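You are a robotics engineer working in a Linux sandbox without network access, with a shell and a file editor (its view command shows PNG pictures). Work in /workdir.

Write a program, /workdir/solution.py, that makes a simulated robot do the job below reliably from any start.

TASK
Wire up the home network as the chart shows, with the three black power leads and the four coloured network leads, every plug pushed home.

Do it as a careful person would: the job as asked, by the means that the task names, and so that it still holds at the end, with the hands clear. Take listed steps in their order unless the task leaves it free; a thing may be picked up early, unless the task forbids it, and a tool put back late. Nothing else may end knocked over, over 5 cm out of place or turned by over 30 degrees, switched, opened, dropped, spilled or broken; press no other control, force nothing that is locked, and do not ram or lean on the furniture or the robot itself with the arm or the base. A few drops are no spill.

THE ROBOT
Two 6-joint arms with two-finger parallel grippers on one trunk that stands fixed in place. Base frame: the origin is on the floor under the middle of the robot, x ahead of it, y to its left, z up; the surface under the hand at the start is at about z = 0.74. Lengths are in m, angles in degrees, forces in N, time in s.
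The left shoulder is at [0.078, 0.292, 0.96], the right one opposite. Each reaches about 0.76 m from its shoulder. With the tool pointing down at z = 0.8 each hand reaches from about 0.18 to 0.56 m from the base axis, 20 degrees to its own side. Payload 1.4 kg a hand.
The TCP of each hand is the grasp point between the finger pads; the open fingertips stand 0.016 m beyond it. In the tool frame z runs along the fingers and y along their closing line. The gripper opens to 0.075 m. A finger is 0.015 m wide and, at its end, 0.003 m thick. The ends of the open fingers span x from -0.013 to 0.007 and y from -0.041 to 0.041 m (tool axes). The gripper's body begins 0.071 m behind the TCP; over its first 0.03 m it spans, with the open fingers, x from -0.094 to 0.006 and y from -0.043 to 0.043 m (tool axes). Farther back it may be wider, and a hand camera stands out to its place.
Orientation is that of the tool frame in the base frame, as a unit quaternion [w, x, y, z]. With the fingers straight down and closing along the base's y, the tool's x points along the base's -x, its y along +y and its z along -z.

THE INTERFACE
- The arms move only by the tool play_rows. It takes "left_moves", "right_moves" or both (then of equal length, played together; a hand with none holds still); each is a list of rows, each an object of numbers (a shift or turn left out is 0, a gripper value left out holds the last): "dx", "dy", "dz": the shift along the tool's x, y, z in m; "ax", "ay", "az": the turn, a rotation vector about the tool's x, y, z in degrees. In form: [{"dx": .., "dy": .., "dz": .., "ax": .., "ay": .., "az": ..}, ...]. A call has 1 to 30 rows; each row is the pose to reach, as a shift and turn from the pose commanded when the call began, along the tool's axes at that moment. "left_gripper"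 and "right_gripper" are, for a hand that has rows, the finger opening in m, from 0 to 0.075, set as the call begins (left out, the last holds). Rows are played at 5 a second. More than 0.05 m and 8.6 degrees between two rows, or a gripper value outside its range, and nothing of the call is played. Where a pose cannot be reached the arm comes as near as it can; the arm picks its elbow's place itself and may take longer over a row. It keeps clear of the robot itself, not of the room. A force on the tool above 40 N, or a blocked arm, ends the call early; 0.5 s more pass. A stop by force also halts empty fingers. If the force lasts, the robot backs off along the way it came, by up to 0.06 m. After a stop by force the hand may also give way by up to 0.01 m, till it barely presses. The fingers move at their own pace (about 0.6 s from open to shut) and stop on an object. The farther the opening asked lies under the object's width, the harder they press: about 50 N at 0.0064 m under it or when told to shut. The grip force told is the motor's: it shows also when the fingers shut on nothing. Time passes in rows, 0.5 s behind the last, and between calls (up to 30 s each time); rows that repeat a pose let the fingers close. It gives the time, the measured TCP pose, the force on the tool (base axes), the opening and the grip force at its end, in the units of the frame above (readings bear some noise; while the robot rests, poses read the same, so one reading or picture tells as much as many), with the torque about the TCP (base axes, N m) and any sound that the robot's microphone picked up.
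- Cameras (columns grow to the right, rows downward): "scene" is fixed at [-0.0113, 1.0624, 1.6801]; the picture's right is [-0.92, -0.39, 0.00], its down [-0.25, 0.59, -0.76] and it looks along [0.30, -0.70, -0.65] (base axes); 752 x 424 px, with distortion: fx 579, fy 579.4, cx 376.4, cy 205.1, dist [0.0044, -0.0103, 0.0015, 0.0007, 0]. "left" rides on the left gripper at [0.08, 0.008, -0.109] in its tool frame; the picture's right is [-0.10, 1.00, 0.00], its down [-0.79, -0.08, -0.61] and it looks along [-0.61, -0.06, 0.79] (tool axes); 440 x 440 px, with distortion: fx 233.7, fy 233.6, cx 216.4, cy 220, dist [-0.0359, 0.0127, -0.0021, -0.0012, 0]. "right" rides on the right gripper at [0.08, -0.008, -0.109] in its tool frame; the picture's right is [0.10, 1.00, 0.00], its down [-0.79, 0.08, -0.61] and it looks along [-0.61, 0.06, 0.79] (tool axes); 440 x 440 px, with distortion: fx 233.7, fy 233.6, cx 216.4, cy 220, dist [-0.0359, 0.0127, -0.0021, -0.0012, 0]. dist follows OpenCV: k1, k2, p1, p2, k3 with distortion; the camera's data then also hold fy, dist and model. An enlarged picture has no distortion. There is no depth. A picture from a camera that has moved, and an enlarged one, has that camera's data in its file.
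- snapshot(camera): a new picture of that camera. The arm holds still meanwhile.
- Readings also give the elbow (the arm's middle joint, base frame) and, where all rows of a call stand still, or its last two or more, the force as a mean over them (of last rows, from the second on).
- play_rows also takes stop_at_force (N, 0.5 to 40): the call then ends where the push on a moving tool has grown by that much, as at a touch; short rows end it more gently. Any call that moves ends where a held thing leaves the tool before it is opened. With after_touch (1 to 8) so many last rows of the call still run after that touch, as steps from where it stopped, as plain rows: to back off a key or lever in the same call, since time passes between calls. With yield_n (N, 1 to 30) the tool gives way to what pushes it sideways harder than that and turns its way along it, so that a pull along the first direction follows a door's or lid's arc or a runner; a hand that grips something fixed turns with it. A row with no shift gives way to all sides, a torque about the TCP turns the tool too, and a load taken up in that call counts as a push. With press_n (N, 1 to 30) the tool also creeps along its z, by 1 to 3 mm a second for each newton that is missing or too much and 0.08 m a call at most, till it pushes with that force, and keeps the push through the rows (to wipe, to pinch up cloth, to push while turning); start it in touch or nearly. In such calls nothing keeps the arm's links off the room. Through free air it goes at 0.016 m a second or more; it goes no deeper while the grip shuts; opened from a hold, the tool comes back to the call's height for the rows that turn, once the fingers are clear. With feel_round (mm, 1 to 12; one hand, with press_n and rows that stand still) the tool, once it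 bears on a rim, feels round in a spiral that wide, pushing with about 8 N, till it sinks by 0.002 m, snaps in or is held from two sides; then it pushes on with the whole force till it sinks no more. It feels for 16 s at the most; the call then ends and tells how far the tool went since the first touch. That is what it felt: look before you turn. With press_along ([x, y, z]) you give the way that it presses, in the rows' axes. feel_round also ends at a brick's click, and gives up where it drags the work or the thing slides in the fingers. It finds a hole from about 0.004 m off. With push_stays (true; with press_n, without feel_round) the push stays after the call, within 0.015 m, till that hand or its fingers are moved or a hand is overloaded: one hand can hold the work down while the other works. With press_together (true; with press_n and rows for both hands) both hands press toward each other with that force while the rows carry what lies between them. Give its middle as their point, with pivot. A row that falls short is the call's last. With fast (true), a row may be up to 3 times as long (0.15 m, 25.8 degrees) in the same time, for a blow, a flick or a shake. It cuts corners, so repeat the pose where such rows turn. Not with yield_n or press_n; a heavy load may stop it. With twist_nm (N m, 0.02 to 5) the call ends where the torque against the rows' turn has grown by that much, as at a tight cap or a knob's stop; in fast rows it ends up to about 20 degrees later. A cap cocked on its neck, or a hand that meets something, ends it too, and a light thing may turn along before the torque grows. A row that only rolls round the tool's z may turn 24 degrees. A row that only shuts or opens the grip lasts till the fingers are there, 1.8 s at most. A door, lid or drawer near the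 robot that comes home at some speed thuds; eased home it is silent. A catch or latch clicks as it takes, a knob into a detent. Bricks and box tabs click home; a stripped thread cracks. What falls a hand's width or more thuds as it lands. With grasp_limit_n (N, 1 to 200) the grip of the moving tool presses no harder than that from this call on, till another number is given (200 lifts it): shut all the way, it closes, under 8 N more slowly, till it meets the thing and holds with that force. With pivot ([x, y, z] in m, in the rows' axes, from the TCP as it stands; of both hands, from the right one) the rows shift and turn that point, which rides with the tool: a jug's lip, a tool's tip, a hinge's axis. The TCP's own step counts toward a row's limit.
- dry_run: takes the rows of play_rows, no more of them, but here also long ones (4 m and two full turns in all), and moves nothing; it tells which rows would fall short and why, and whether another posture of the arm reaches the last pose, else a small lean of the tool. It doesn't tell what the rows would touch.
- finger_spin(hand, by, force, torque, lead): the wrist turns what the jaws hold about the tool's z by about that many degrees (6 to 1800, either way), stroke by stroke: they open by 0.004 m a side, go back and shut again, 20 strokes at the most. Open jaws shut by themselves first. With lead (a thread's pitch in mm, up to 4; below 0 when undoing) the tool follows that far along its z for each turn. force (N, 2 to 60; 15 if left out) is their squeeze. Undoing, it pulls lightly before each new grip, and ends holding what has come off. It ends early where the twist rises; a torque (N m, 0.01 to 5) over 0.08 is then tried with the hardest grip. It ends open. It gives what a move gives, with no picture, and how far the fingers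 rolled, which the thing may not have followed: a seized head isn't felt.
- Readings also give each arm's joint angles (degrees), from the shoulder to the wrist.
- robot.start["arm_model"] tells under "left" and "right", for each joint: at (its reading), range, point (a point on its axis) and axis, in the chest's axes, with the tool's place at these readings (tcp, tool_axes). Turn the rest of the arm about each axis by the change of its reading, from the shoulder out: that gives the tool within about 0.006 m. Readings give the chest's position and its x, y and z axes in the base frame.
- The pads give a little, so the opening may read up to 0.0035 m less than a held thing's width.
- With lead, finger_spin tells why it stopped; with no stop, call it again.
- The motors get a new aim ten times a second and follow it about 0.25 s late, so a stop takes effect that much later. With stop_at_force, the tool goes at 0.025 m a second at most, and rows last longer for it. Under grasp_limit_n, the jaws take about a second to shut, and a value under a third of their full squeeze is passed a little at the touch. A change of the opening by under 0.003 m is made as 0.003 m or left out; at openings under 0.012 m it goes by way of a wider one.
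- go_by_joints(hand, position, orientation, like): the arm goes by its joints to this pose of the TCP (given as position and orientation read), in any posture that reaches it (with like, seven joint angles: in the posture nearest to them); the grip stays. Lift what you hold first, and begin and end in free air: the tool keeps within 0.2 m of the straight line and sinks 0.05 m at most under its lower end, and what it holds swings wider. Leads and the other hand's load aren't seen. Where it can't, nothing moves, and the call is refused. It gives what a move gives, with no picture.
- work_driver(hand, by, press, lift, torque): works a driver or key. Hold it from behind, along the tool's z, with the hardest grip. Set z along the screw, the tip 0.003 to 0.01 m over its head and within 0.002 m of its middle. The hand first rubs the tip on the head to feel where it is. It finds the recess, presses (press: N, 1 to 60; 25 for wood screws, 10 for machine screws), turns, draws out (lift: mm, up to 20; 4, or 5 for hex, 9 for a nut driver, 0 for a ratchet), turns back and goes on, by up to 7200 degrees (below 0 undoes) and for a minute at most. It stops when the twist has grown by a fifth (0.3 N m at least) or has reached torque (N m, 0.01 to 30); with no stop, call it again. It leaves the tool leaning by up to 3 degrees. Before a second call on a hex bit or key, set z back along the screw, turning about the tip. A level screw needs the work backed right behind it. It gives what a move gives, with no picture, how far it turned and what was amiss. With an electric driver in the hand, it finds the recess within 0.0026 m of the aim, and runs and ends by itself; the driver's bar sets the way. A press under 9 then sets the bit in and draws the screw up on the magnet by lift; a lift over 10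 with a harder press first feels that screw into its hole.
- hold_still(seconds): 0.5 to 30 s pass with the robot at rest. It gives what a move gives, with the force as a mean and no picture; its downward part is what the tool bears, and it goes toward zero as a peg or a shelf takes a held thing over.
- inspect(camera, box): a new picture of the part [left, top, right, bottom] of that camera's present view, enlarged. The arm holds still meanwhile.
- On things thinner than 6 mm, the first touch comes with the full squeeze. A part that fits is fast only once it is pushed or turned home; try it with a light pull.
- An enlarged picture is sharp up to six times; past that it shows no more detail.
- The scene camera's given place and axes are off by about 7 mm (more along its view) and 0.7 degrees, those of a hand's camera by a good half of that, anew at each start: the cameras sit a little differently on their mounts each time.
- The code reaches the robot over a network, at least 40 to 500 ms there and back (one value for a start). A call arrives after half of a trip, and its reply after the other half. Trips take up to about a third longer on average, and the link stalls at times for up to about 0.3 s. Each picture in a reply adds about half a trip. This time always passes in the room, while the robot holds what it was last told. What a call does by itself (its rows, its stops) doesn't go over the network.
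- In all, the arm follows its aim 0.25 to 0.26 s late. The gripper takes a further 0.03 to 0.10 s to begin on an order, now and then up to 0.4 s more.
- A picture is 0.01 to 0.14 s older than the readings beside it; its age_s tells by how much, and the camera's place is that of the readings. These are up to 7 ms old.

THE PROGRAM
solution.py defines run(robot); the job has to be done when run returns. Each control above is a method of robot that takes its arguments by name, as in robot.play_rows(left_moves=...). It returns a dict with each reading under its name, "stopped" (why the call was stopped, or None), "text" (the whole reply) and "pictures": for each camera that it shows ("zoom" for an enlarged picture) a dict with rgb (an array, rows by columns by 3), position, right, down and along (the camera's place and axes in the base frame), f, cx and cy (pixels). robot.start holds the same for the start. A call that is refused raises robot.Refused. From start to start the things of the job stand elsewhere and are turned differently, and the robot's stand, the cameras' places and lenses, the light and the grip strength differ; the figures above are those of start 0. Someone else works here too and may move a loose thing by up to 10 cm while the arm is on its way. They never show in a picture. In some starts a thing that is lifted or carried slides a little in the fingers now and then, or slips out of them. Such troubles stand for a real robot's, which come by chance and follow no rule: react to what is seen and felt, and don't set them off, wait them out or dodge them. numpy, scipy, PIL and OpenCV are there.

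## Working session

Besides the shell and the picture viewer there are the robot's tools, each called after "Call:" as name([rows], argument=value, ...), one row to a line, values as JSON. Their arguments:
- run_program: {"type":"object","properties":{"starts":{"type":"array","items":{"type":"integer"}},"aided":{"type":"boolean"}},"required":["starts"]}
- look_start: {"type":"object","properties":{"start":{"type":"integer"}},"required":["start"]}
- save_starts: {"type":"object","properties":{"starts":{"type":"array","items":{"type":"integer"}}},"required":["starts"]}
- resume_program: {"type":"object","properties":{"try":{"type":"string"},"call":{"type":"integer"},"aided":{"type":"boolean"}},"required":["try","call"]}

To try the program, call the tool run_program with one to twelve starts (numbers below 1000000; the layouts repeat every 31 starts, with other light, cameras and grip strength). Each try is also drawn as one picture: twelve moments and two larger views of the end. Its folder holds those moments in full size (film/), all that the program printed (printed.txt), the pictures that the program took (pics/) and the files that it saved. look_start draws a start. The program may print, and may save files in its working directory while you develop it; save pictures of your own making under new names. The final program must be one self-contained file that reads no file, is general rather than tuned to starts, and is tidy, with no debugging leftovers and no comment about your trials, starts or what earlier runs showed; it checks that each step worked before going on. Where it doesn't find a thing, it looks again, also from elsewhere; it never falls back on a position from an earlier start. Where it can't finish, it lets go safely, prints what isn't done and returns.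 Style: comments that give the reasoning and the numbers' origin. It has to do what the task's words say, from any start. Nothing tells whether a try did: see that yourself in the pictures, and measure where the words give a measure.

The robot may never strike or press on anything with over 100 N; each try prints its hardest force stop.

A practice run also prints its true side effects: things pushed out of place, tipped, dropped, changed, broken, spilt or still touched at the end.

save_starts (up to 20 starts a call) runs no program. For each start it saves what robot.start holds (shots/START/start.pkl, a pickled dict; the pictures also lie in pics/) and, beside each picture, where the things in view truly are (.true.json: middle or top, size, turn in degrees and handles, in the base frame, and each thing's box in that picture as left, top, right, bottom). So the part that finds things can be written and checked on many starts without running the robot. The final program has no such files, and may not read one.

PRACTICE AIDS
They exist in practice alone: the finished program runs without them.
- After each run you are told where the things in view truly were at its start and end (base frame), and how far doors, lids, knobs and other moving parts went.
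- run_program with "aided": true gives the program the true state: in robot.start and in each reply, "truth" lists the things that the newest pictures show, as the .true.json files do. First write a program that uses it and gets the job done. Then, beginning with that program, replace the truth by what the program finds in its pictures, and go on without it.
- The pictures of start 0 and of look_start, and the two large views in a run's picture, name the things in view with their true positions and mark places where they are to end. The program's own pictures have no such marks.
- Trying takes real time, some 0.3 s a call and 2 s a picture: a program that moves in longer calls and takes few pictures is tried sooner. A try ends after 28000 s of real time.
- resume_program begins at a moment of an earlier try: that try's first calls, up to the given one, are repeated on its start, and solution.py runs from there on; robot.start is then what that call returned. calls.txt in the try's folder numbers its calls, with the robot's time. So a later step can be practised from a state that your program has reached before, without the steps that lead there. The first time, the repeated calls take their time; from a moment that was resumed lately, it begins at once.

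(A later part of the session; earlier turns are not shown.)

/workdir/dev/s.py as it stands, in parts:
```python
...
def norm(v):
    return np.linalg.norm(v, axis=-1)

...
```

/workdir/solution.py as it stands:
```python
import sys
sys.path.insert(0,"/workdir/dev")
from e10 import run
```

```bash
cd /workdir/dev; sed -n 331,640p j.py
```

```text
        plug, spread = lying(plug_pose(apply(lead.plugs[end], PLUG_MIDDLE), *plug_angles(lead.plugs[end])[:2]))
        x, y, _ = apply(plug, PLUG_MIDDLE)
        arm = self.place_camera([tool_pose([x + ahead, y, 0.1], 0, lean) for ahead, lean in ((0.02, 10), (0, 10), (0.02, 20), (-0.02, 15), (0.04, 30), (0.01, 0))])
        if arm is None:
            return True
        keyed = lead.colour != "black"
        plug, _, picture, share = self.sight(arm, lead.colour, plug, spread + doubt(0, 7, 0, 1, 1, 0), 9 * MM, [0, -23, 23, 45] + [-45, 90] * keyed)
        level = inverse(arm.camera()) @ plug_pose(apply(plug, PLUG_MIDDLE), *plug_angles(plug)[:2])
        roll = find_latch(picture, level, lead.colour) if keyed else 0
        if keyed and roll is not None:
            fitted, _, share = fit_plug(picture, rolled(level, roll), lead.colour, spread, 2 * MM)
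            lead.plugs[end] = arm.camera() @ fitted
            self.note("  latch", round(np.degrees(roll)), round(np.degrees(plug_angles(lead.plugs[end])[2])), round(share, 2))  #DEV
        elif share > 0.6:
            lead.plugs[end] = arm.camera() @ level
        return not keyed or roll is not None and share > 0.6

    def take(self, arm, grasp):
        """Comes down on a grasp and shuts the fingers. The last 3 mm go straight down: leaning fingertips that slide on the table jam."""
        entry, over = shifted(grasp.entry, z=3 * MM), shifted(grasp.tool, z=3 * MM)
        arm.go(shifted(entry, z=0.027), grip=grasp.gap)
        arm.go(shifted(entry, z=0.011), gently=True)
        arm.settle(shifted(entry, z=0.011), (3, 1.5, 3), 3)
        arm.go(entry, over, step=0.008, gently=True)
        arm.settle(over, (1.5, 1.2, 3), 3)
        arm.settle(grasp.tool, (3, 2.5, 0.7), 5)
        arm.grip(0)
        arm.grip(0)
        self.note("shut", arm.gap, np.round(arm.miss(grasp.tool)[3:] / MM, 1), arm.force)  #DEV

    def pick(self, lead, end, port, arm, grasp):
        """Takes a plug; gives its pose in the tool's frame and the covariance of that."""
        colour, (plug, spread) = lead.colour, lying(lead.plugs[end])
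        self.use(arm).travel(shifted(grasp.tool, z=0.09), grip=0.04)
        for height in (0.09, 0.035):
            if height < 0.09:
                arm.go(shifted(grasp.tool, z=height), grip=grasp.gap)
            arm.see_rack([arm.snapshot()], self.rack_edges())
            rolls = [0, -23, 23, 45] if colour == "black" else [0]
            plug, spread, _, _ = self.sight(arm, colour, plug, spread + doubt(2, 0.5, 0.5, 0.6, 0.6, 0.4), height / 12, rolls)
            lead.plugs[end] = plug
            cost, _, grasp = self.best_grasp(lead, end, port, [arm])
            if grasp is None:
                raise Trouble("no grasp fits the plug as it lies")
        self.note("grasp", round(cost, 2), grasp.gap, grasp.slide, grasp.price)  #DEV
        self.take(arm, grasp)
        if arm.gap < 6 * MM:
            self.ghosts.append(plug)
        # The pads sink in by 1.2 mm. A square power plug that lay on an edge may be held across its corners.
        askew = colour == "black" and abs(np.sin(2 * plug_angles(plug)[2])) > 0.4 and 12 * MM < arm.gap < 15.8 * MM
        if not askew and abs(arm.gap - (10.8 if colour == "black" else 12.8) * MM) > 1.2 * MM:
            raise Trouble("the fingers didn't shut on the plug's sides")
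        # The pads centre the plug and turn it square to them.
        held = inverse(arm.tool()) @ plug
        axis = unit(held[:3, 0] * [1, 0, 1])
        held = squared(pose(np.c_[axis, axis, axis], apply(held, PLUG_MIDDLE) * [1, 0, 1] - PLUG_MIDDLE[0] * axis))
        if in_mouth(plug):
            arm.go(shifted(arm.tool(), -0.025), step=0.005)
            arm.sounds.clear()
        lead.plugs[end] = shifted(plug, -0.025)
        now = shifted(arm.tool() @ held, -0.01, 0, 0.03)
        arm.go(now @ inverse(held), pose(now[:3, :3], [min(now[0, 3], -0.06), now[1, 3], 0.08]) @ inverse(held))
        return rolled(held, np.pi / 4 * askew), doubt(1 + 9 * askew, 4, 1, 2.5, 0.5, 1)

    def measure(self, arm, colour, held, spread, y):
        """The held plug's pose and covariance anew. Nose down it stands out against the table; the rack is as dark as a black plug."""
        for x, z, pitch in ((-0.13, 0.075, -0.55), (-0.1, 0.08, -0.5), (-0.16, 0.09, -0.35), (-0.06, 0.055, 0)):
            target = plug_pose(np.array([x, y, z]), 0, pitch) @ inverse(squared(held))
            if arm.reaches(target):
                arm.go(target)
                picture = arm.zoom(apply(arm.tool() @ held, PLUG_MIDDLE), 0.04)
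                self.show("held", picture, inverse(arm.mount()) @ held, colour, spread, arm.mount())  #DEV
                fitted, narrowed, share = fit_held_plug(picture, inverse(arm.mount()) @ held, colour, spread)
                self.show("plug", arm, picture, colour, fitted, share)  #DEV
                if share > 0.65:
                    return arm.mount() @ fitted, narrowed
        raise Trouble(f"the {colour} plug doesn't sit in the fingers as it should")

    def look_at_port(self, arm, port):
        """The tool's pose from pictures of the rack alone: under load the arm bends in ways that its readings don't show."""
        pictures, T = [arm.snapshot(), arm.zoom(port[:3, 3], 0.075)], inverse(arm.camera())
        edges, about = self.rack_edges() + device_ends(arm.camera()[:3, 3]), apply(T, port[:3, 3])
        stiffness = np.diag([1 / 0.02 ** 2] * 3 + [1 / 0.003 ** 2] * 3)
        guesses = [fit_rack(pictures[0], T, edges=edges)[0], T, T @ pose(position=[0.004, 0, 0])]
        fitted, _, share, _ = max((align(pictures, edges, T, stiffness, about, (4, 3, 2.5, 2, 1.5), guess) for guess in guesses), key=lambda fit: fit[1])
        self.note("  seen share", round(share, 2))  #DEV
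        return inverse(arm.mount() @ fitted) if share > 0.5 else arm.tool()

    def push(self, arm, held, aim, port, nose):
        """Pushes the plug in with a growing force, and tells whether it snapped home; else it is drawn out again.
        If it stood on the port's rim, also gives how far to the side and up."""
        def at(x):
            return shifted(aim, x) @ inverse(held)
        arm.settle(at(-nose - 0.002), (1.2, 0.6, 0.6), 8)
        arm.sounds = [sound for sound in arm.sounds if "snap" not in sound]
        command, miss = arm.reading_for(arm.tool()), None
        trail = []  #DEV
        for x, force in ((5 * MM - nose, 0), (-0.4 * nose, 4), (-MM, 8), (MM, 12), (3 * MM, 16), (5 * MM, 20), (6 * MM, 24), (7 * MM, 28), (8 * MM, 32)):
            pushing = arm.loaded(at(x), held[:3, 3], force)
            arm.play([inverse(command) @ pushing] * 3)
            command = pushing
            trail.append(np.round(((arm.tool() @ held)[:3, 3] - port[:3, 3]) / MM, 1).tolist())  #DEV
            if arm.heard("snap"):
                break
            depth = (arm.tool() @ held)[0, 3]
            if force == 8 and depth < -3.5 * MM:
                miss = (apply(self.look_at_port(arm, port) @ held, [nose, 0, 0]) - port[:3, 3])[1:]
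                self.note("  tip", np.round(miss / MM, 1))  #DEV
            if force >= 16 and depth < -1.5 * MM or miss is not None and norm(miss) > 2.5 * MM:
                break
        home = arm.heard("snap")
        self.note("push", "HOME" if home else "failed", force, trail[0], trail[2:3], trail[-1], arm.force)  #DEV
        ease = ((2, 0.6), (2, 0.3), (2, 0), (2, 0)) if home else ((-2, 0.6), (-6, 0.3), (-12, 0), (-20, 0))
        arm.play([inverse(command) @ arm.loaded(at(x * MM), held[:3, 3], share * force) for x, share in ease])
        return home, miss

    def insert(self, arm, colour, held, spread, name, y):
        """A miss that is seen is taken off the next aim; after one that isn't, the plug is measured anew in the fingers."""
        port, nose, offset, miss = port_pose(name), nose_length(colour), np.zeros(2), None
        for attempt in range(6):
            aim, approach = shifted(port, 0, *offset), []
            if miss is None or attempt % 2 == 0:
                if attempt:
                    arm.go(*(shifted(aim, x) @ inverse(squared(held)) for x in (-0.03, -0.055)))
                held, spread = self.measure(arm, colour, held, spread, y)
                approach = [(-0.065, 0.03), (-0.05, 0.005)]
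            square = squared(held)
            if intrusion(shifted(aim, -4 * MM) @ inverse(square), arm.gap, rack_spots([])).any() or not arm.reaches(shifted(aim, 0.01) @ inverse(square)):
                break
            arm.go(*(shifted(aim, x, 0, z) @ inverse(square) for x, z in approach + [(-nose - 0.005, 0)]))
            arm.see_rack([arm.snapshot(), arm.zoom(port[:3, 3], 0.075)], self.rack_edges())
            home, miss = self.push(arm, square, aim, port, nose)
            if home:
                return
            offset = np.clip(offset - 0.8 * miss, -3 * MM, 3 * MM) if miss is not None else offset
        raise Trouble(f"the {colour} plug won't go into {name}")

    def put_down(self, arm, lead, end, port):
        """Lays a held plug where it can be taken again."""
        places = self.free_places(lead, end, port)
        back = shifted(arm.tool(), min(0, -0.07 - arm.tool()[0, 3]))
        for _, plug in places:
            down = shifted(plug @ hold(35, 0.02), z=3 * MM)
            path = [back, shifted(back, z=max(0, 0.08 - back[2, 3])), shifted(down, z=0.06), shifted(down, z=0.025), down]
            if arm.reaches(*path):
                return arm.set_down(path)

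    def let_go(self, arm):
        arm.grip(max(arm.gap, 0.024))
        here = arm.tool()
        back = 0.03 * (here[0, 3] > -0.06)
        arm.go(shifted(here, -back / 6, 0, 0.03), shifted(here, -back, 0, max(0.06, TRAVEL_Z - here[2, 3])))

    def plug_in(self, lead, end, port, arm, grasp):
        held, spread = self.pick(lead, end, port, arm, grasp)
        try:
            # The plug is measured where its cable is slack.
            anchor = lead.plugs[1 - end][1, 3] if any(lead.ports) else PORTS[port]
            self.insert(arm, lead.colour, held, spread, port, np.clip(PORTS[port], anchor - 0.15, anchor + 0.15))
        except Trouble:
            if arm.gap > 6 * MM:
                self.put_down(arm, lead, end, port)
            raise
        lead.plugs[end], lead.ports[end] = port_pose(port), port
        self.ghosts, self.shifts, self.setbacks = [], 0, 0

    def carry_cable(self, arm, grasp, path):
        self.use(arm).travel(shifted(grasp.tool, z=0.05), grip=grasp.gap)
        arm.see_rack([arm.snapshot()], self.rack_edges())
        self.take(arm, grasp)
        if not 0.5 * MM < arm.gap < 5.5 * MM:
            raise Trouble("the fingers didn't shut on the cable")
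        arm.set_down(path)
        self.note("laid", arm.gap)  #DEV

    def check_ports(self, popped):
        """Looks whether the plugs are still home; if one was heard to come out, the farthest out counts as loose in any case."""
        looks = []
        for name in sorted(self.filled(), key=lambda name: PORTS[name] * -self.out.sign):
            lead, port = next(lead for lead in self.leads if name in lead.ports), port_pose(name)
            arm = self.place_camera([tool_pose([-0.05, PORTS[name], 0.14], 0, lean) for lean in (25, 35)])
            if arm is None:
                continue
            picture, T = arm.zoom(apply(port, PLUG_MIDDLE), 0.04), inverse(arm.camera())
            fitted, _, share = max((fit_plug(picture, T @ rolled(port, roll), lead.colour, doubt(3, 1, 1, 4, 0.7, 0.5), 6 * MM)
                                    for roll in ((0, np.pi / 4) if lead.colour == "black" else (0,))), key=lambda fit: fit[2])
            empty = align([picture], port_edges(name), T, np.diag([1e6] * 3 + [3e5] * 3), apply(T, port[:3, 3]), [5, 3])[2]
            plug = shifted(port, -0.05) if empty > share + 0.2 else arm.camera() @ fitted
            self.show("plug", arm, picture, lead.colour, fitted, share)  #DEV
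            self.note("port", name, np.round((inverse(T @ port) @ fitted)[:3, 3] / MM, 1), round(share, 2), "empty", round(empty, 2))  #DEV
            looks.append((plug[0, 3], share, lead, lead.ports.index(name), plug))
        for rank, (x, share, lead, end, plug) in enumerate(sorted(looks, key=lambda look: look[0])):
            if x < -0.03 or x < -3 * MM and share > 0.6 or popped and rank == 0:
                self.note("LOOSE", lead.ports[end])  #DEV
                lead.plugs[end], lead.ports[end] = plug, None
                self.forget_all()

    def disturb(self, lead, y):
        """A lead is about to be taken towards y; the loose ones that it may drag along have to be looked at again, too."""
        low, high = lead.span()
        low, high = min(low, y - 0.06), max(high, y + 0.06)
        spans = [(low, high)] + [(a, b) for a, b in (other.span() for other in self.leads if not all(other.ports)) if a < high and b > low]
        self.forget(min(a for a, _ in spans) - 0.02, max(b for _, b in spans) + 0.02)

    def covers(self, upper, lower):
        """Whether one lead lies on another: where they cross, it is higher or its colour shows better."""
        a, b, views = upper.spots()[:, :3], lower.spots()[:, :3], list(self.views.values())
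        i, j = np.nonzero(norm(a[:, None, :2] - b[:, :2]) < 2.5 * MM)
        return len(i) > 0 and (evidence(views, upper.colour, a[i]) - evidence(views, lower.colour, b[j]) + (a[i, 2] - b[j, 2]) / 0.02).mean() > 0

    def plan(self):
        """The next thing to do, as the lead, its port, the arm, the grasp and either the plug's end or the poses to carry the cable through.
        A lead that is half in comes first, unless it keeps failing. Leads that lie upside down are turned early, while there is room."""
        loose = sorted((lead for lead in self.leads if not any(lead.ports)), key=lambda lead: lead.plugs[0][1, 3] * -self.out.sign)
        for lead in self.leads:
            if lead.ports.count(None) == 1 and not (loose and self.setbacks > 8):
                end = lead.ports.index(None)
                link = next(link for link in LINKS if lead.ports[1 - end] in link)
                return self.plan_plug(lead, end, next(port for port in link[1:] if port not in lead.ports))
        inverted = [lead for lead in loose if lead.colour not in self.upright and not any(self.look_down(lead, end) for end in (0, 1))]
        ready, covering = [lead for lead in loose if lead not in inverted], []
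        self.upright.update(lead.colour for lead in ready)
        for lead in inverted:
            # A lead that lies on top would be thrown over, so it is plugged in first.
            on_top = [other for other in ready if self.covers(other, lead)]
            covering += on_top
            cost, arm, grasp, path = (None,) * 4 if on_top else self.best_flip(lead)
            if not on_top and grasp is None:
                cost, arm, grasp, path = self.best_drag(lead)
                self.note("DRAG")  #DEV
            self.note("FLIP", lead.colour, [other.colour for other in on_top], *([round(cost, 2), arm.side, np.round(grasp.tool[:3, 3] / MM), np.round(path[-1][:3, 3] / MM)] if arm else []))  #DEV
            if grasp:
                return lead, None, None, arm, grasp, path
        queue = self.queue()
        if not queue:
            raise Trouble("a lead wasn't found")
        for link, lead, end, place in [] if covering else self.clearings(queue):
            cost, arm, grasp, path = self.best_shift(lead, end, [(0, place)])
            self.note("CLEAR", link[0], link[1], round(cost, 2), lead.plugs[end], place, *([arm.side, round(grasp.price, 2)] if arm else []))  #DEV
            if cost < 2 and self.cleared[link] < 4:
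                self.cleared[link] += 1
                self.setbacks = 0
                return lead, None, None, arm, grasp, path
        link, lead = min(queue, key=lambda item: item[1] not in (covering or ready))
        return self.plan_plug(lead, *self.first_end(link, lead))

    def plan_plug(self, lead, end, port):
        cost, arm, grasp = self.best_grasp(lead, end, port)
        beside = 0
        if cost < 2 + 0.4 * self.shifts and not in_mouth(lead.plugs[end]):
            upright = self.look_down(lead, end)
            cost, arm, grasp = self.best_grasp(lead, end, port)
            if not upright:
                # The cable's twist rolls a plug upright only on one side of its partner; the two sides are tried in turn.
                cost += 2
                beside = any(lead.ports) * np.sign(PORTS[port] - lead.plugs[1 - end][1, 3]) * (-1) ** self.shifts
        self.note("PLAN", lead.colour, port, arm and arm.side, round(cost, 2), lead.plugs[end], "other", lead.plugs[1 - end])  #DEV
        if cost > 0.6 + 0.4 * self.shifts and not in_mouth(lead.plugs[end]):
            shift = self.best_shift(lead, end, self.free_places(lead, end, port, beside))
            self.note("shift", round(shift[0], 2), *([shift[1].side, np.round(shift[2].tool[:3, 3] / MM), round(shift[2].price, 2), np.round(shift[3][-1][:3, 3] / MM)] if shift[1] else []))  #DEV
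            if shift[0] < cost + 0.5:
                self.shifts += 1
                return lead, end, port, *shift[1:]
        if grasp is None:
            raise Trouble(f"the {lead.colour} plug for {port} lies out of reach")
        return lead, end, port, arm, grasp, None

    def step(self):
        """Looks, and then plugs one plug in or lays one lead better."""
        self.survey()
        if not self.find():
            self.forget_all()
            self.survey()
            self.find()
        lead, end, port, arm, grasp, path = self.plan()
        self.disturb(lead, path[-1][1, 3] if path else PORTS[port])
        try:
            if path:
                self.carry_cable(arm, grasp, path)
            else:
                self.plug_in(lead, end, port, arm, grasp)
        except Trouble:
            self.failures.append(grasp.tool[:3, 3])
            raise
        finally:
            self.let_go(arm)

    def work(self):
        """Goes on till all plugs are seen to be home, or till nothing has come of many steps."""
        for _ in range(STEPS):
            try:
                popped = any(arm.heard("pop") for arm in self.arms)
                if popped or len(self.filled()) == 2 * len(LINKS):
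                    if popped: self.note("POP")  #DEV
                    for arm in self.arms:
                        arm.sounds.clear()
                    self.check_ports(popped)
                if len(self.filled()) == 2 * len(LINKS) or self.setbacks > 12:
                    return
                self.setbacks += 1
                self.survey(); self.show("checkpoint")  #DEV
                self.step()
            except Trouble as trouble:
                self.note("TROUBLE", str(trouble)[:90])  #DEV
                self.park(self.out)
                self.forget_all()
```

```bash
cd /workdir; printf 'import sys\nsys.path.insert(0,"/workdir/dev")\nfrom d import run\n' > solution.py; cat dev/brief.py | head -30; for s in 50 54; do echo == $s; grep -n "calibrated" runs/032_start$s/notes.txt | head -2; grep -E "PLAN|shift|TROUBLE|push|END" runs/032_start$s/notes.txt | cut -c1-170 | sed -n '12,44p'; done
```

```text
import sys,re
# compact notes: python brief.py run [from] [to]
run=sys.argv[1]; a=int(sys.argv[2]) if len(sys.argv)>2 else 0; b=int(sys.argv[3]) if len(sys.argv)>3 else 99999
out=''
for l in open(f'/workdir/runs/{run}/notes.txt'):
    if not l.startswith('#'): out+='\n'+l.rstrip(); continue
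    n=int(l.split()[0][1:]); w=l.split()[1:]
    if not a<=n<=b or not w: continue
    k=w[0]
    if k=='PLAN':
        m=re.match(r'#\d+ PLAN (\w+) (\w+ \w+) (\w+) (\S+) (\S+) other (\S+)',l); out+=f'\n{n} {m[1]} {m[2]} {m[3][0]} {m[4]} {m[5]}'+('' if ',45|' in m[6] else ' o'+m[6])
    elif k=='push': out+=' HOME' if w[1]=='HOME' else f' miss{w[2]}'
    elif k=='shift': out+=' shift '+' '.join(re.sub(r'[\[\].]','',x) if i>1 else x for i,x in enumerate(w[1:]))
    elif k=='CLEAR': out+=f'\n{n} '+' '.join(w)
    elif k=='tip': out+=' tip'+''.join(' '.join(w[1:]).split('[ '))
    elif k=='laid': out+=' laid'
    elif k=='shut': out+=f' g{float(w[1])*1e3:.1f}'
    elif k=='TROUBLE': out+=f' !{n} '+' '.join(w[1:])[:60]
    elif k in('FLIP','DRAG','POP','LOOSE','END','SWING','Traceback'): out+=f'\n{n} '+' '.join(w)
    elif k=='find' and w[1]=='black': out+=f'\n  (find {" ".join(w[2:])})'
print(out.replace('  ',' '))
== 50
1:#24 calibrated 3 5 [ 0.55  0.02  0.73 -0.  ]
2:#47 calibrated 3 5 [ 0.56  0.02  0.73 -0.01]
#511 push HOME 20 [-7.9, -0.3, -0.4] [[-2.9, -0.8, 0.9]] [5.6, -1.5, 2.8] [-17.9  -1.5  -1.4]
#526 PLAN yellow router LAN2 left 0.0 (-67,48,6|12,-1) other (-57,-7,6|8,0)
#554 push HOME 20 [-9.6, 0.5, 0.8] [[-2.0, 1.5, 1.6]] [6.1, 2.4, 3.5] [-14.5   0.3  -2.8]
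#565 PLAN yellow switch 1 None inf (-75,-4,6|-42,-0) other (0,90,45|0,-0)
#565 shift 0.27 left [-108.   26.   18.] 0.0 [-101.   14.   18.]
#585 PLAN yellow switch 1 None inf (-55,-2,6|-32,0) other (0,90,45|0,-0)
#585 shift 0.31 left [-107.   32.   18.] 0.07 [-118.   21.   18.]
#608 PLAN yellow switch 1 None inf (-52,-2,6|-31,0) other (0,90,45|0,-0)
#608 shift 0.31 left [-107.   30.   18.] 0.07 [-118.   20.   18.]
#628 PLAN yellow switch 1 None inf (-56,-2,6|-33,-0) other (0,90,45|0,-0)
#628 shift 0.33 left [-108.   32.   18.] 0.09 [-118.   20.   18.]
#652 PLAN yellow switch 1 None inf (-51,-3,6|-31,0) other (0,90,45|0,-0)
#652 shift 0.32 left [-105.   30.   18.] 0.08 [-118.   20.   18.]
#673 PLAN yellow switch 1 None inf (-54,-1,6|-31,-1) other (0,90,45|0,-0)
#673 shift 0.34 left [-107.   32.   18.] 0.1 [-118.   21.   18.]
#693 PLAN yellow switch 1 None inf (-55,1,6|-32,-0) other (0,90,45|0,-0)
#693 shift 0.33 left [-108.   34.   18.] 0.08 [-119.   23.   18.]
#719 PLAN yellow switch 1 None inf (-51,-0,6|-31,0) other (0,90,45|0,-0)
#719 shift 0.34 left [-105.   32.   18.] 0.1 [-118.   21.   18.]
#742 PLAN black router 12V left 0.0 (-60,187,6|18,-1) other (-58,135,6|16,-0)
#771 push HOME 20 [-8.5, 0.2, -0.7] [[-3.5, 0.2, 1.0]] [5.5, 1.8, 2.4] [-19.1   1.1   2.2]
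#789 PLAN yellow switch 1 None inf (-53,-1,6|-33,-0) other (0,90,45|0,-0)
#789 shift 0.31 left [-107.   32.   18.] 0.07 [-118.   21.   18.]
#812 PLAN yellow switch 1 None inf (-54,-1,6|-32,0) other (0,90,45|0,-0)
#812 shift 0.31 left [-107.   32.   18.] 0.07 [-118.   21.   18.]
#839 PLAN yellow switch 1 None inf (-52,0,6|-31,-0) other (0,90,45|0,-0)
#839 shift 0.32 left [-107.   32.   18.] 0.08 [-119.   22.   18.]
#861 PLAN yellow switch 1 None inf (-54,-1,6|-32,0) other (0,90,45|0,-0)
#861 shift 0.31 left [-107.   32.   18.] 0.07 [-118.   21.   18.]
#887 PLAN yellow switch 1 None inf (-52,1,6|-31,0) other (0,90,45|0,-0)
#887 shift 0.31 left [-108.   33.   18.] 0.07 [-119.   22.   18.]
#910 PLAN yellow switch 1 None inf (-52,0,6|-30,0) other (0,90,45|0,-0)
#910 shift 0.31 left [-106.   32.   18.] 0.07 [-119.   22.   18.]
== 54
1:#24 calibrated 3 5 [0.55 0.08 0.73 0.  ]
2:#47 calibrated 3 5 [ 0.54  0.07  0.74 -0.02]
#475 push HOME 24 [-7.5, -0.8, -0.0] [[-2.9, -1.4, 0.9]] [7.7, -3.7, 3.0] [-19.7  -2.2  -3.2]
#490 PLAN yellow router LAN2 left 0.0 (-43,40,6|-1,-1) other (-45,-13,6|0,-0)
#517 push HOME 20 [-10.7, 0.3, -0.9] [[-2.6, 0.9, 0.9]] [5.6, 1.4, 2.4] [-19.6   1.6   0.7]
#531 PLAN yellow switch 1 left 0.0 (-80,-8,6|-45,1) other (0,90,45|0,-0)
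#550 TROUBLE the yellow plug won't go into switch 1
#580 PLAN yellow switch 1 left 0.5 (-79,-8,6|-33,0) other (0,90,45|0,-0)
#601 TROUBLE the yellow plug won't go into switch 1
#631 PLAN yellow switch 1 left 0.0 (-59,-8,6|-21,-0) other (0,90,45|0,-0)
#651 TROUBLE the yellow plug won't go into switch 1
#681 PLAN yellow switch 1 left 0.5 (-59,-9,6|-20,-1) other (0,90,45|0,-0)
#701 TROUBLE the yellow plug won't go into switch 1
#731 PLAN yellow switch 1 left 0.0 (-39,-8,6|-12,-2) other (0,90,45|0,-0)
#750 TROUBLE the yellow plug won't go into switch 1
#780 PLAN yellow switch 1 left 0.5 (-39,-9,7|-11,-2) other (0,90,45|0,-0)
#799 TROUBLE the yellow plug won't go into switch 1
#829 PLAN yellow switch 1 left 0.0 (-60,8,7|-15,-1) other (0,90,45|0,-0)
#848 TROUBLE the yellow plug won't go into switch 1
#878 PLAN yellow switch 1 left 1.0 (-58,6,7|-15,-1) other (0,90,45|0,-0)
#878 shift 0.28 left [-102.   18.   18.] 0.01 [-83.  15.  18.]
#902 PLAN black router 12V left 0.0 (-33,182,7|-14,-2) other (-37,129,6|-0,-0)
#928 push failed 8 [-14.4, 0.7, -7.1] [[-12.7, 0.4, -6.1]] [-12.7, 0.4, -6.1] [-19.8   0.1  11.1]
#945 push failed 8 [-12.6, -0.1, -1.1] [[-9.4, 0.0, -0.9]] [-9.4, 0.0, -0.9] [-12.    1.   -4.7]
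#967 push HOME 16 [-11.9, 0.0, 1.1] [[-7.9, 0.8, 2.2]] [-2.4, 0.3, 4.2] [-11.5   0.6  -4.3]
#981 PLAN yellow switch 1 left 0.5 (-38,6,6|-7,-2) other (0,90,45|0,-0)
#1001 TROUBLE the yellow plug won't go into switch 1
#1031 PLAN yellow switch 1 left 1.5 (-39,5,6|-7,-1) other (0,90,45|0,-0)
#1031 shift 0.41 left [-107.   20.   18.] 0.13 [-110.   33.   18.]
#1054 PLAN yellow switch 1 left 0.0 (-39,32,6|8,-1) other (0,90,45|0,-0)
#1074 TROUBLE the yellow plug won't go into switch 1
#1104 PLAN yellow switch 1 left 0.0 (-79,24,6|-20,0) other (0,90,45|0,-0)
#1124 TROUBLE the yellow plug won't go into switch 1
#1154 PLAN yellow switch 1 left 0.0 (-100,20,6|-31,0) other (0,90,45|0,-0)
#1175 TROUBLE the yellow plug won't go into switch 1
```

```bash
cd /workdir; grep -H "push failed" runs/03[12]_*/notes.txt | sed 's/runs.03._start//; s/.notes.txt//; s/push failed//' | cut -c1-130; grep -h "push HOME" runs/03[12]_*/notes.txt | awk '{print $4}' | sort | uniq -c; grep -h "push HOME" runs/03[12]_*/notes.txt | python -c "
import sys,re,numpy as np
v=[[float(x) for x in re.findall(r'-?\d+\.\d*',l)] for l in sys.stdin]
print(np.percentile([np.linalg.norm(a[-3:]) for a in v],[0,10,50,90,100]), np.percentile([a[-6] for a in v],[0,10,50,90,100]))"
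```

```text
1:#673  8 [-9.2, -1.5, 3.9] [[-6.3, -0.0, 3.8]] [-6.3, -0.0, 3.8] [-13.5   3.1   2.2]
1:#904  8 [-8.4, 0.6, -1.1] [[-3.5, 1.8, 0.3]] [-3.5, 1.8, 0.3] [-12.3   1.9   5.1]
1:#917  8 [-8.1, 0.9, -0.8] [[-3.8, 1.0, 0.4]] [-3.8, 1.0, 0.4] [-6.2 -1.   3.8]
30:#653  8 [-14.7, -1.1, -1.1] [[-12.6, -2.4, -0.4]] [-12.6, -2.4, -0.4] [-14.5  -0.8   3. ]
40:#487  8 [-15.9, -0.3, -2.8] [[-13.7, 0.2, -2.1]] [-13.7, 0.2, -2.1] [-15.4  -0.7   5.7]
40:#548  32 [-7.4, -0.3, -0.8] [[0.8, -0.9, 0.1]] [9.5, -3.1, 2.9] [-27.5  -0.5  -1.5]
40:#566  32 [-8.3, -1.2, -0.1] [[1.2, -1.4, 0.2]] [9.4, -3.4, 3.0] [-27.7  -2.   -2.4]
40:#590  32 [-7.4, -0.2, 2.2] [[-5.0, -1.8, 2.7]] [9.2, -3.6, 3.9] [-25.2  -0.3  -9.8]
40:#607  32 [-7.8, 1.1, -0.6] [[1.6, -2.0, 0.2]] [10.0, -4.7, 2.9] [-28.   -0.4   2. ]
40:#626  32 [-8.9, 1.1, -1.5] [[1.3, -0.8, -0.6]] [9.2, -3.7, 2.4] [-29.7  -1.5   0.6]
40:#644  32 [-8.5, -0.2, -1.1] [[-1.4, -1.3, 0.0]] [8.5, -3.4, 2.5] [-31.1  -1.1   2.1]
40:#1186  8 [-12.0, 0.1, 0.4] [[-9.3, -0.7, -0.2]] [-9.3, -0.7, -0.2] [-11.7   0.5   3. ]
40:#1198  8 [-12.2, 3.4, -0.7] [[-10.3, 3.1, -0.7]] [-10.3, 3.1, -0.7] [-14.3   0.5   7.4]
40:#1215  8 [-11.3, 3.3, 0.9] [[-9.1, 2.3, -0.3]] [-9.1, 2.3, -0.3] [-12.6   0.3   3. ]
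40:#1228  8 [-11.8, 1.2, 1.7] [[-5.9, 1.0, 0.7]] [-5.9, 1.0, 0.7] [-6.9  0.3 -1. ]
40:#1243  8 [-10.9, 3.1, 1.9] [[-8.7, 2.1, 2.2]] [-8.7, 2.1, 2.2] [-11.9   0.5   1.3]
40:#1259  8 [-11.3, 3.4, 2.4] [[-9.2, 2.4, 2.9]] [-9.2, 2.4, 2.9] [-13.3   0.5   2.8]
46:#440  8 [-12.1, 0.5, -1.8] [[-9.8, 0.3, -1.9]] [-9.8, 0.3, -1.9] [-12.9  -0.3   2.9]
46:#591  8 [-10.3, -1.7, 2.0] [[-7.6, -0.5, 2.3]] [-7.6, -0.5, 2.3] [-11.6   3.3   1.3]
47:#383  8 [-7.3, 0.4, 2.4] [[-5.3, 0.0, 2.1]] [-5.3, 0.0, 2.1] [-10.9  -1.5   2.3]
47:#398  16 [-8.3, -1.8, -0.0] [[-5.9, -2.6, -1.1]] [-4.3, -2.6, -0.8] [-15.6  -1.8   2.1]
47:#417  32 [-8.3, -1.7, 0.9] [[-2.5, -0.8, 0.6]] [10.2, -1.3, 3.3] [-26.9  -3.3  -7.2]
47:#439  32 [-7.8, -0.6, 2.1] [[-5.6, -1.2, 1.8]] [9.8, -1.1, 3.8] [-24.   -1.5 -11.7]
47:#457  32 [-9.5, -0.6, -0.4] [[-1.5, -1.3, 0.1]] [10.0, -1.6, 2.8] [-22.7  -0.8  -2. ]
47:#779  8 [-11.1, 0.3, -1.6] [[-9.1, -0.5, -2.0]] [-9.1, -0.5, -2.0] [-12.8  -1.1   2.8]
49:#1104  32 [-7.6, 1.1, -0.9] [[-3.0, 2.0, 0.2]] [7.4, 5.3, 2.5] [-27.1   4.5   1.3]
49:#1122  32 [-7.0, 1.3, -0.6] [[-2.5, 2.5, 0.2]] [8.6, 5.6, 2.4] [-27.3   2.5   2.2]
49:#1141  32 [-6.7, 1.3, -0.7] [[-2.1, 2.3, 0.5]] [8.6, 6.0, 2.5] [-27.9   4.    0.9]
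49:#1250  8 [-9.2, 1.1, -0.2] [[-3.9, 0.8, 0.2]] [-3.9, 0.8, 0.2] [-8.2  0.  -1.6]
49:#1260  8 [-9.8, 3.1, -0.6] [[-7.9, 4.0, -2.4]] [-7.9, 4.0, -2.4] [-12.1   0.2   6.1]
49:#1275  8 [-10.0, 3.3, 1.5] [[-7.5, 3.9, 1.2]] [-7.5, 3.9, 1.2] [-15.3   1.1   7.9]
49:#1288  8 [-10.1, 3.1, 0.7] [[-7.8, 4.4, -0.2]] [-7.8, 4.4, -0.2] [-9.8  1.   3. ]
51:#391  8 [-11.9, 0.2, -1.6] [[-10.0, -0.6, -3.1]] [-10.0, -0.6, -3.1] [-14.1  -0.2   3.9]
52:#434  8 [-11.2, 0.3, -1.9] [[-8.6, -0.1, -2.3]] [-8.6, -0.1, -2.3] [-12.2  -1.7   2. ]
53:#404  32 [-6.4, 0.1, 0.3] [[-2.1, -0.6, 1.7]] [10.1, -1.8, 1.9] [-29.1  -5.1  -3.7]
53:#423  32 [-7.7, -0.6, 0.2] [[-2.9, -0.3, 0.5]] [9.7, -1.1, 1.8] [-27.8  -2.5  -3.9]
53:#441  32 [-7.8, 0.4, -0.3] [[-2.7, -0.2, 2.1]] [9.6, -1.8, 1.7] [-28.7  -4.7  -2.7]
53:#455  16 [-8.8, 0.4, -0.0] [[-3.4, 2.0, 1.2]] [-1.7, 1.4, 1.0] [-16.9  -1.3   3.7]
53:#476  32 [-8.9, -0.1, 0.3] [[-2.8, -0.9, 1.6]] [9.0, -2.2, 1.8] [-25.7  -2.9  -3.2]
53:#495  32 [-6.5, -1.7, 0.5] [[-3.3, -2.2, 1.0]] [9.0, -1.8, 2.1] [-29.8  -3.4  -1.3]
53:#829  8 [-9.2, -0.3, 1.3] [[-6.4, 1.6, 1.5]] [-6.4, 1.6, 1.5] [-11.7   4.1   0.4]
54:#928  8 [-14.4, 0.7, -7.1] [[-12.7, 0.4, -6.1]] [-12.7, 0.4, -6.1] [-19.8   0.1  11.1]
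54:#945  8 [-12.6, -0.1, -1.1] [[-9.4, 0.0, -0.9]] [-9.4, 0.0, -0.9] [-12.    1.   -4.7]
59:#665  8 [-11.1, -0.1, -1.4] [[-9.0, 0.3, -0.7]] [-9.0, 0.3, -0.7] [-9.1  0.2  1.8]
59:#992  8 [-10.2, -0.4, -0.4] [[-7.6, -0.2, -0.7]] [-7.6, -0.2, -0.7] [-8.9  0.   3.6]
     18 16
    113 20
     48 24
      6 28
      2 32
[ 9.24067097 12.67071265 16.86060497 19.78570141 31.18685621] [-2.4  5.   6.7  8.4 10.5]
```

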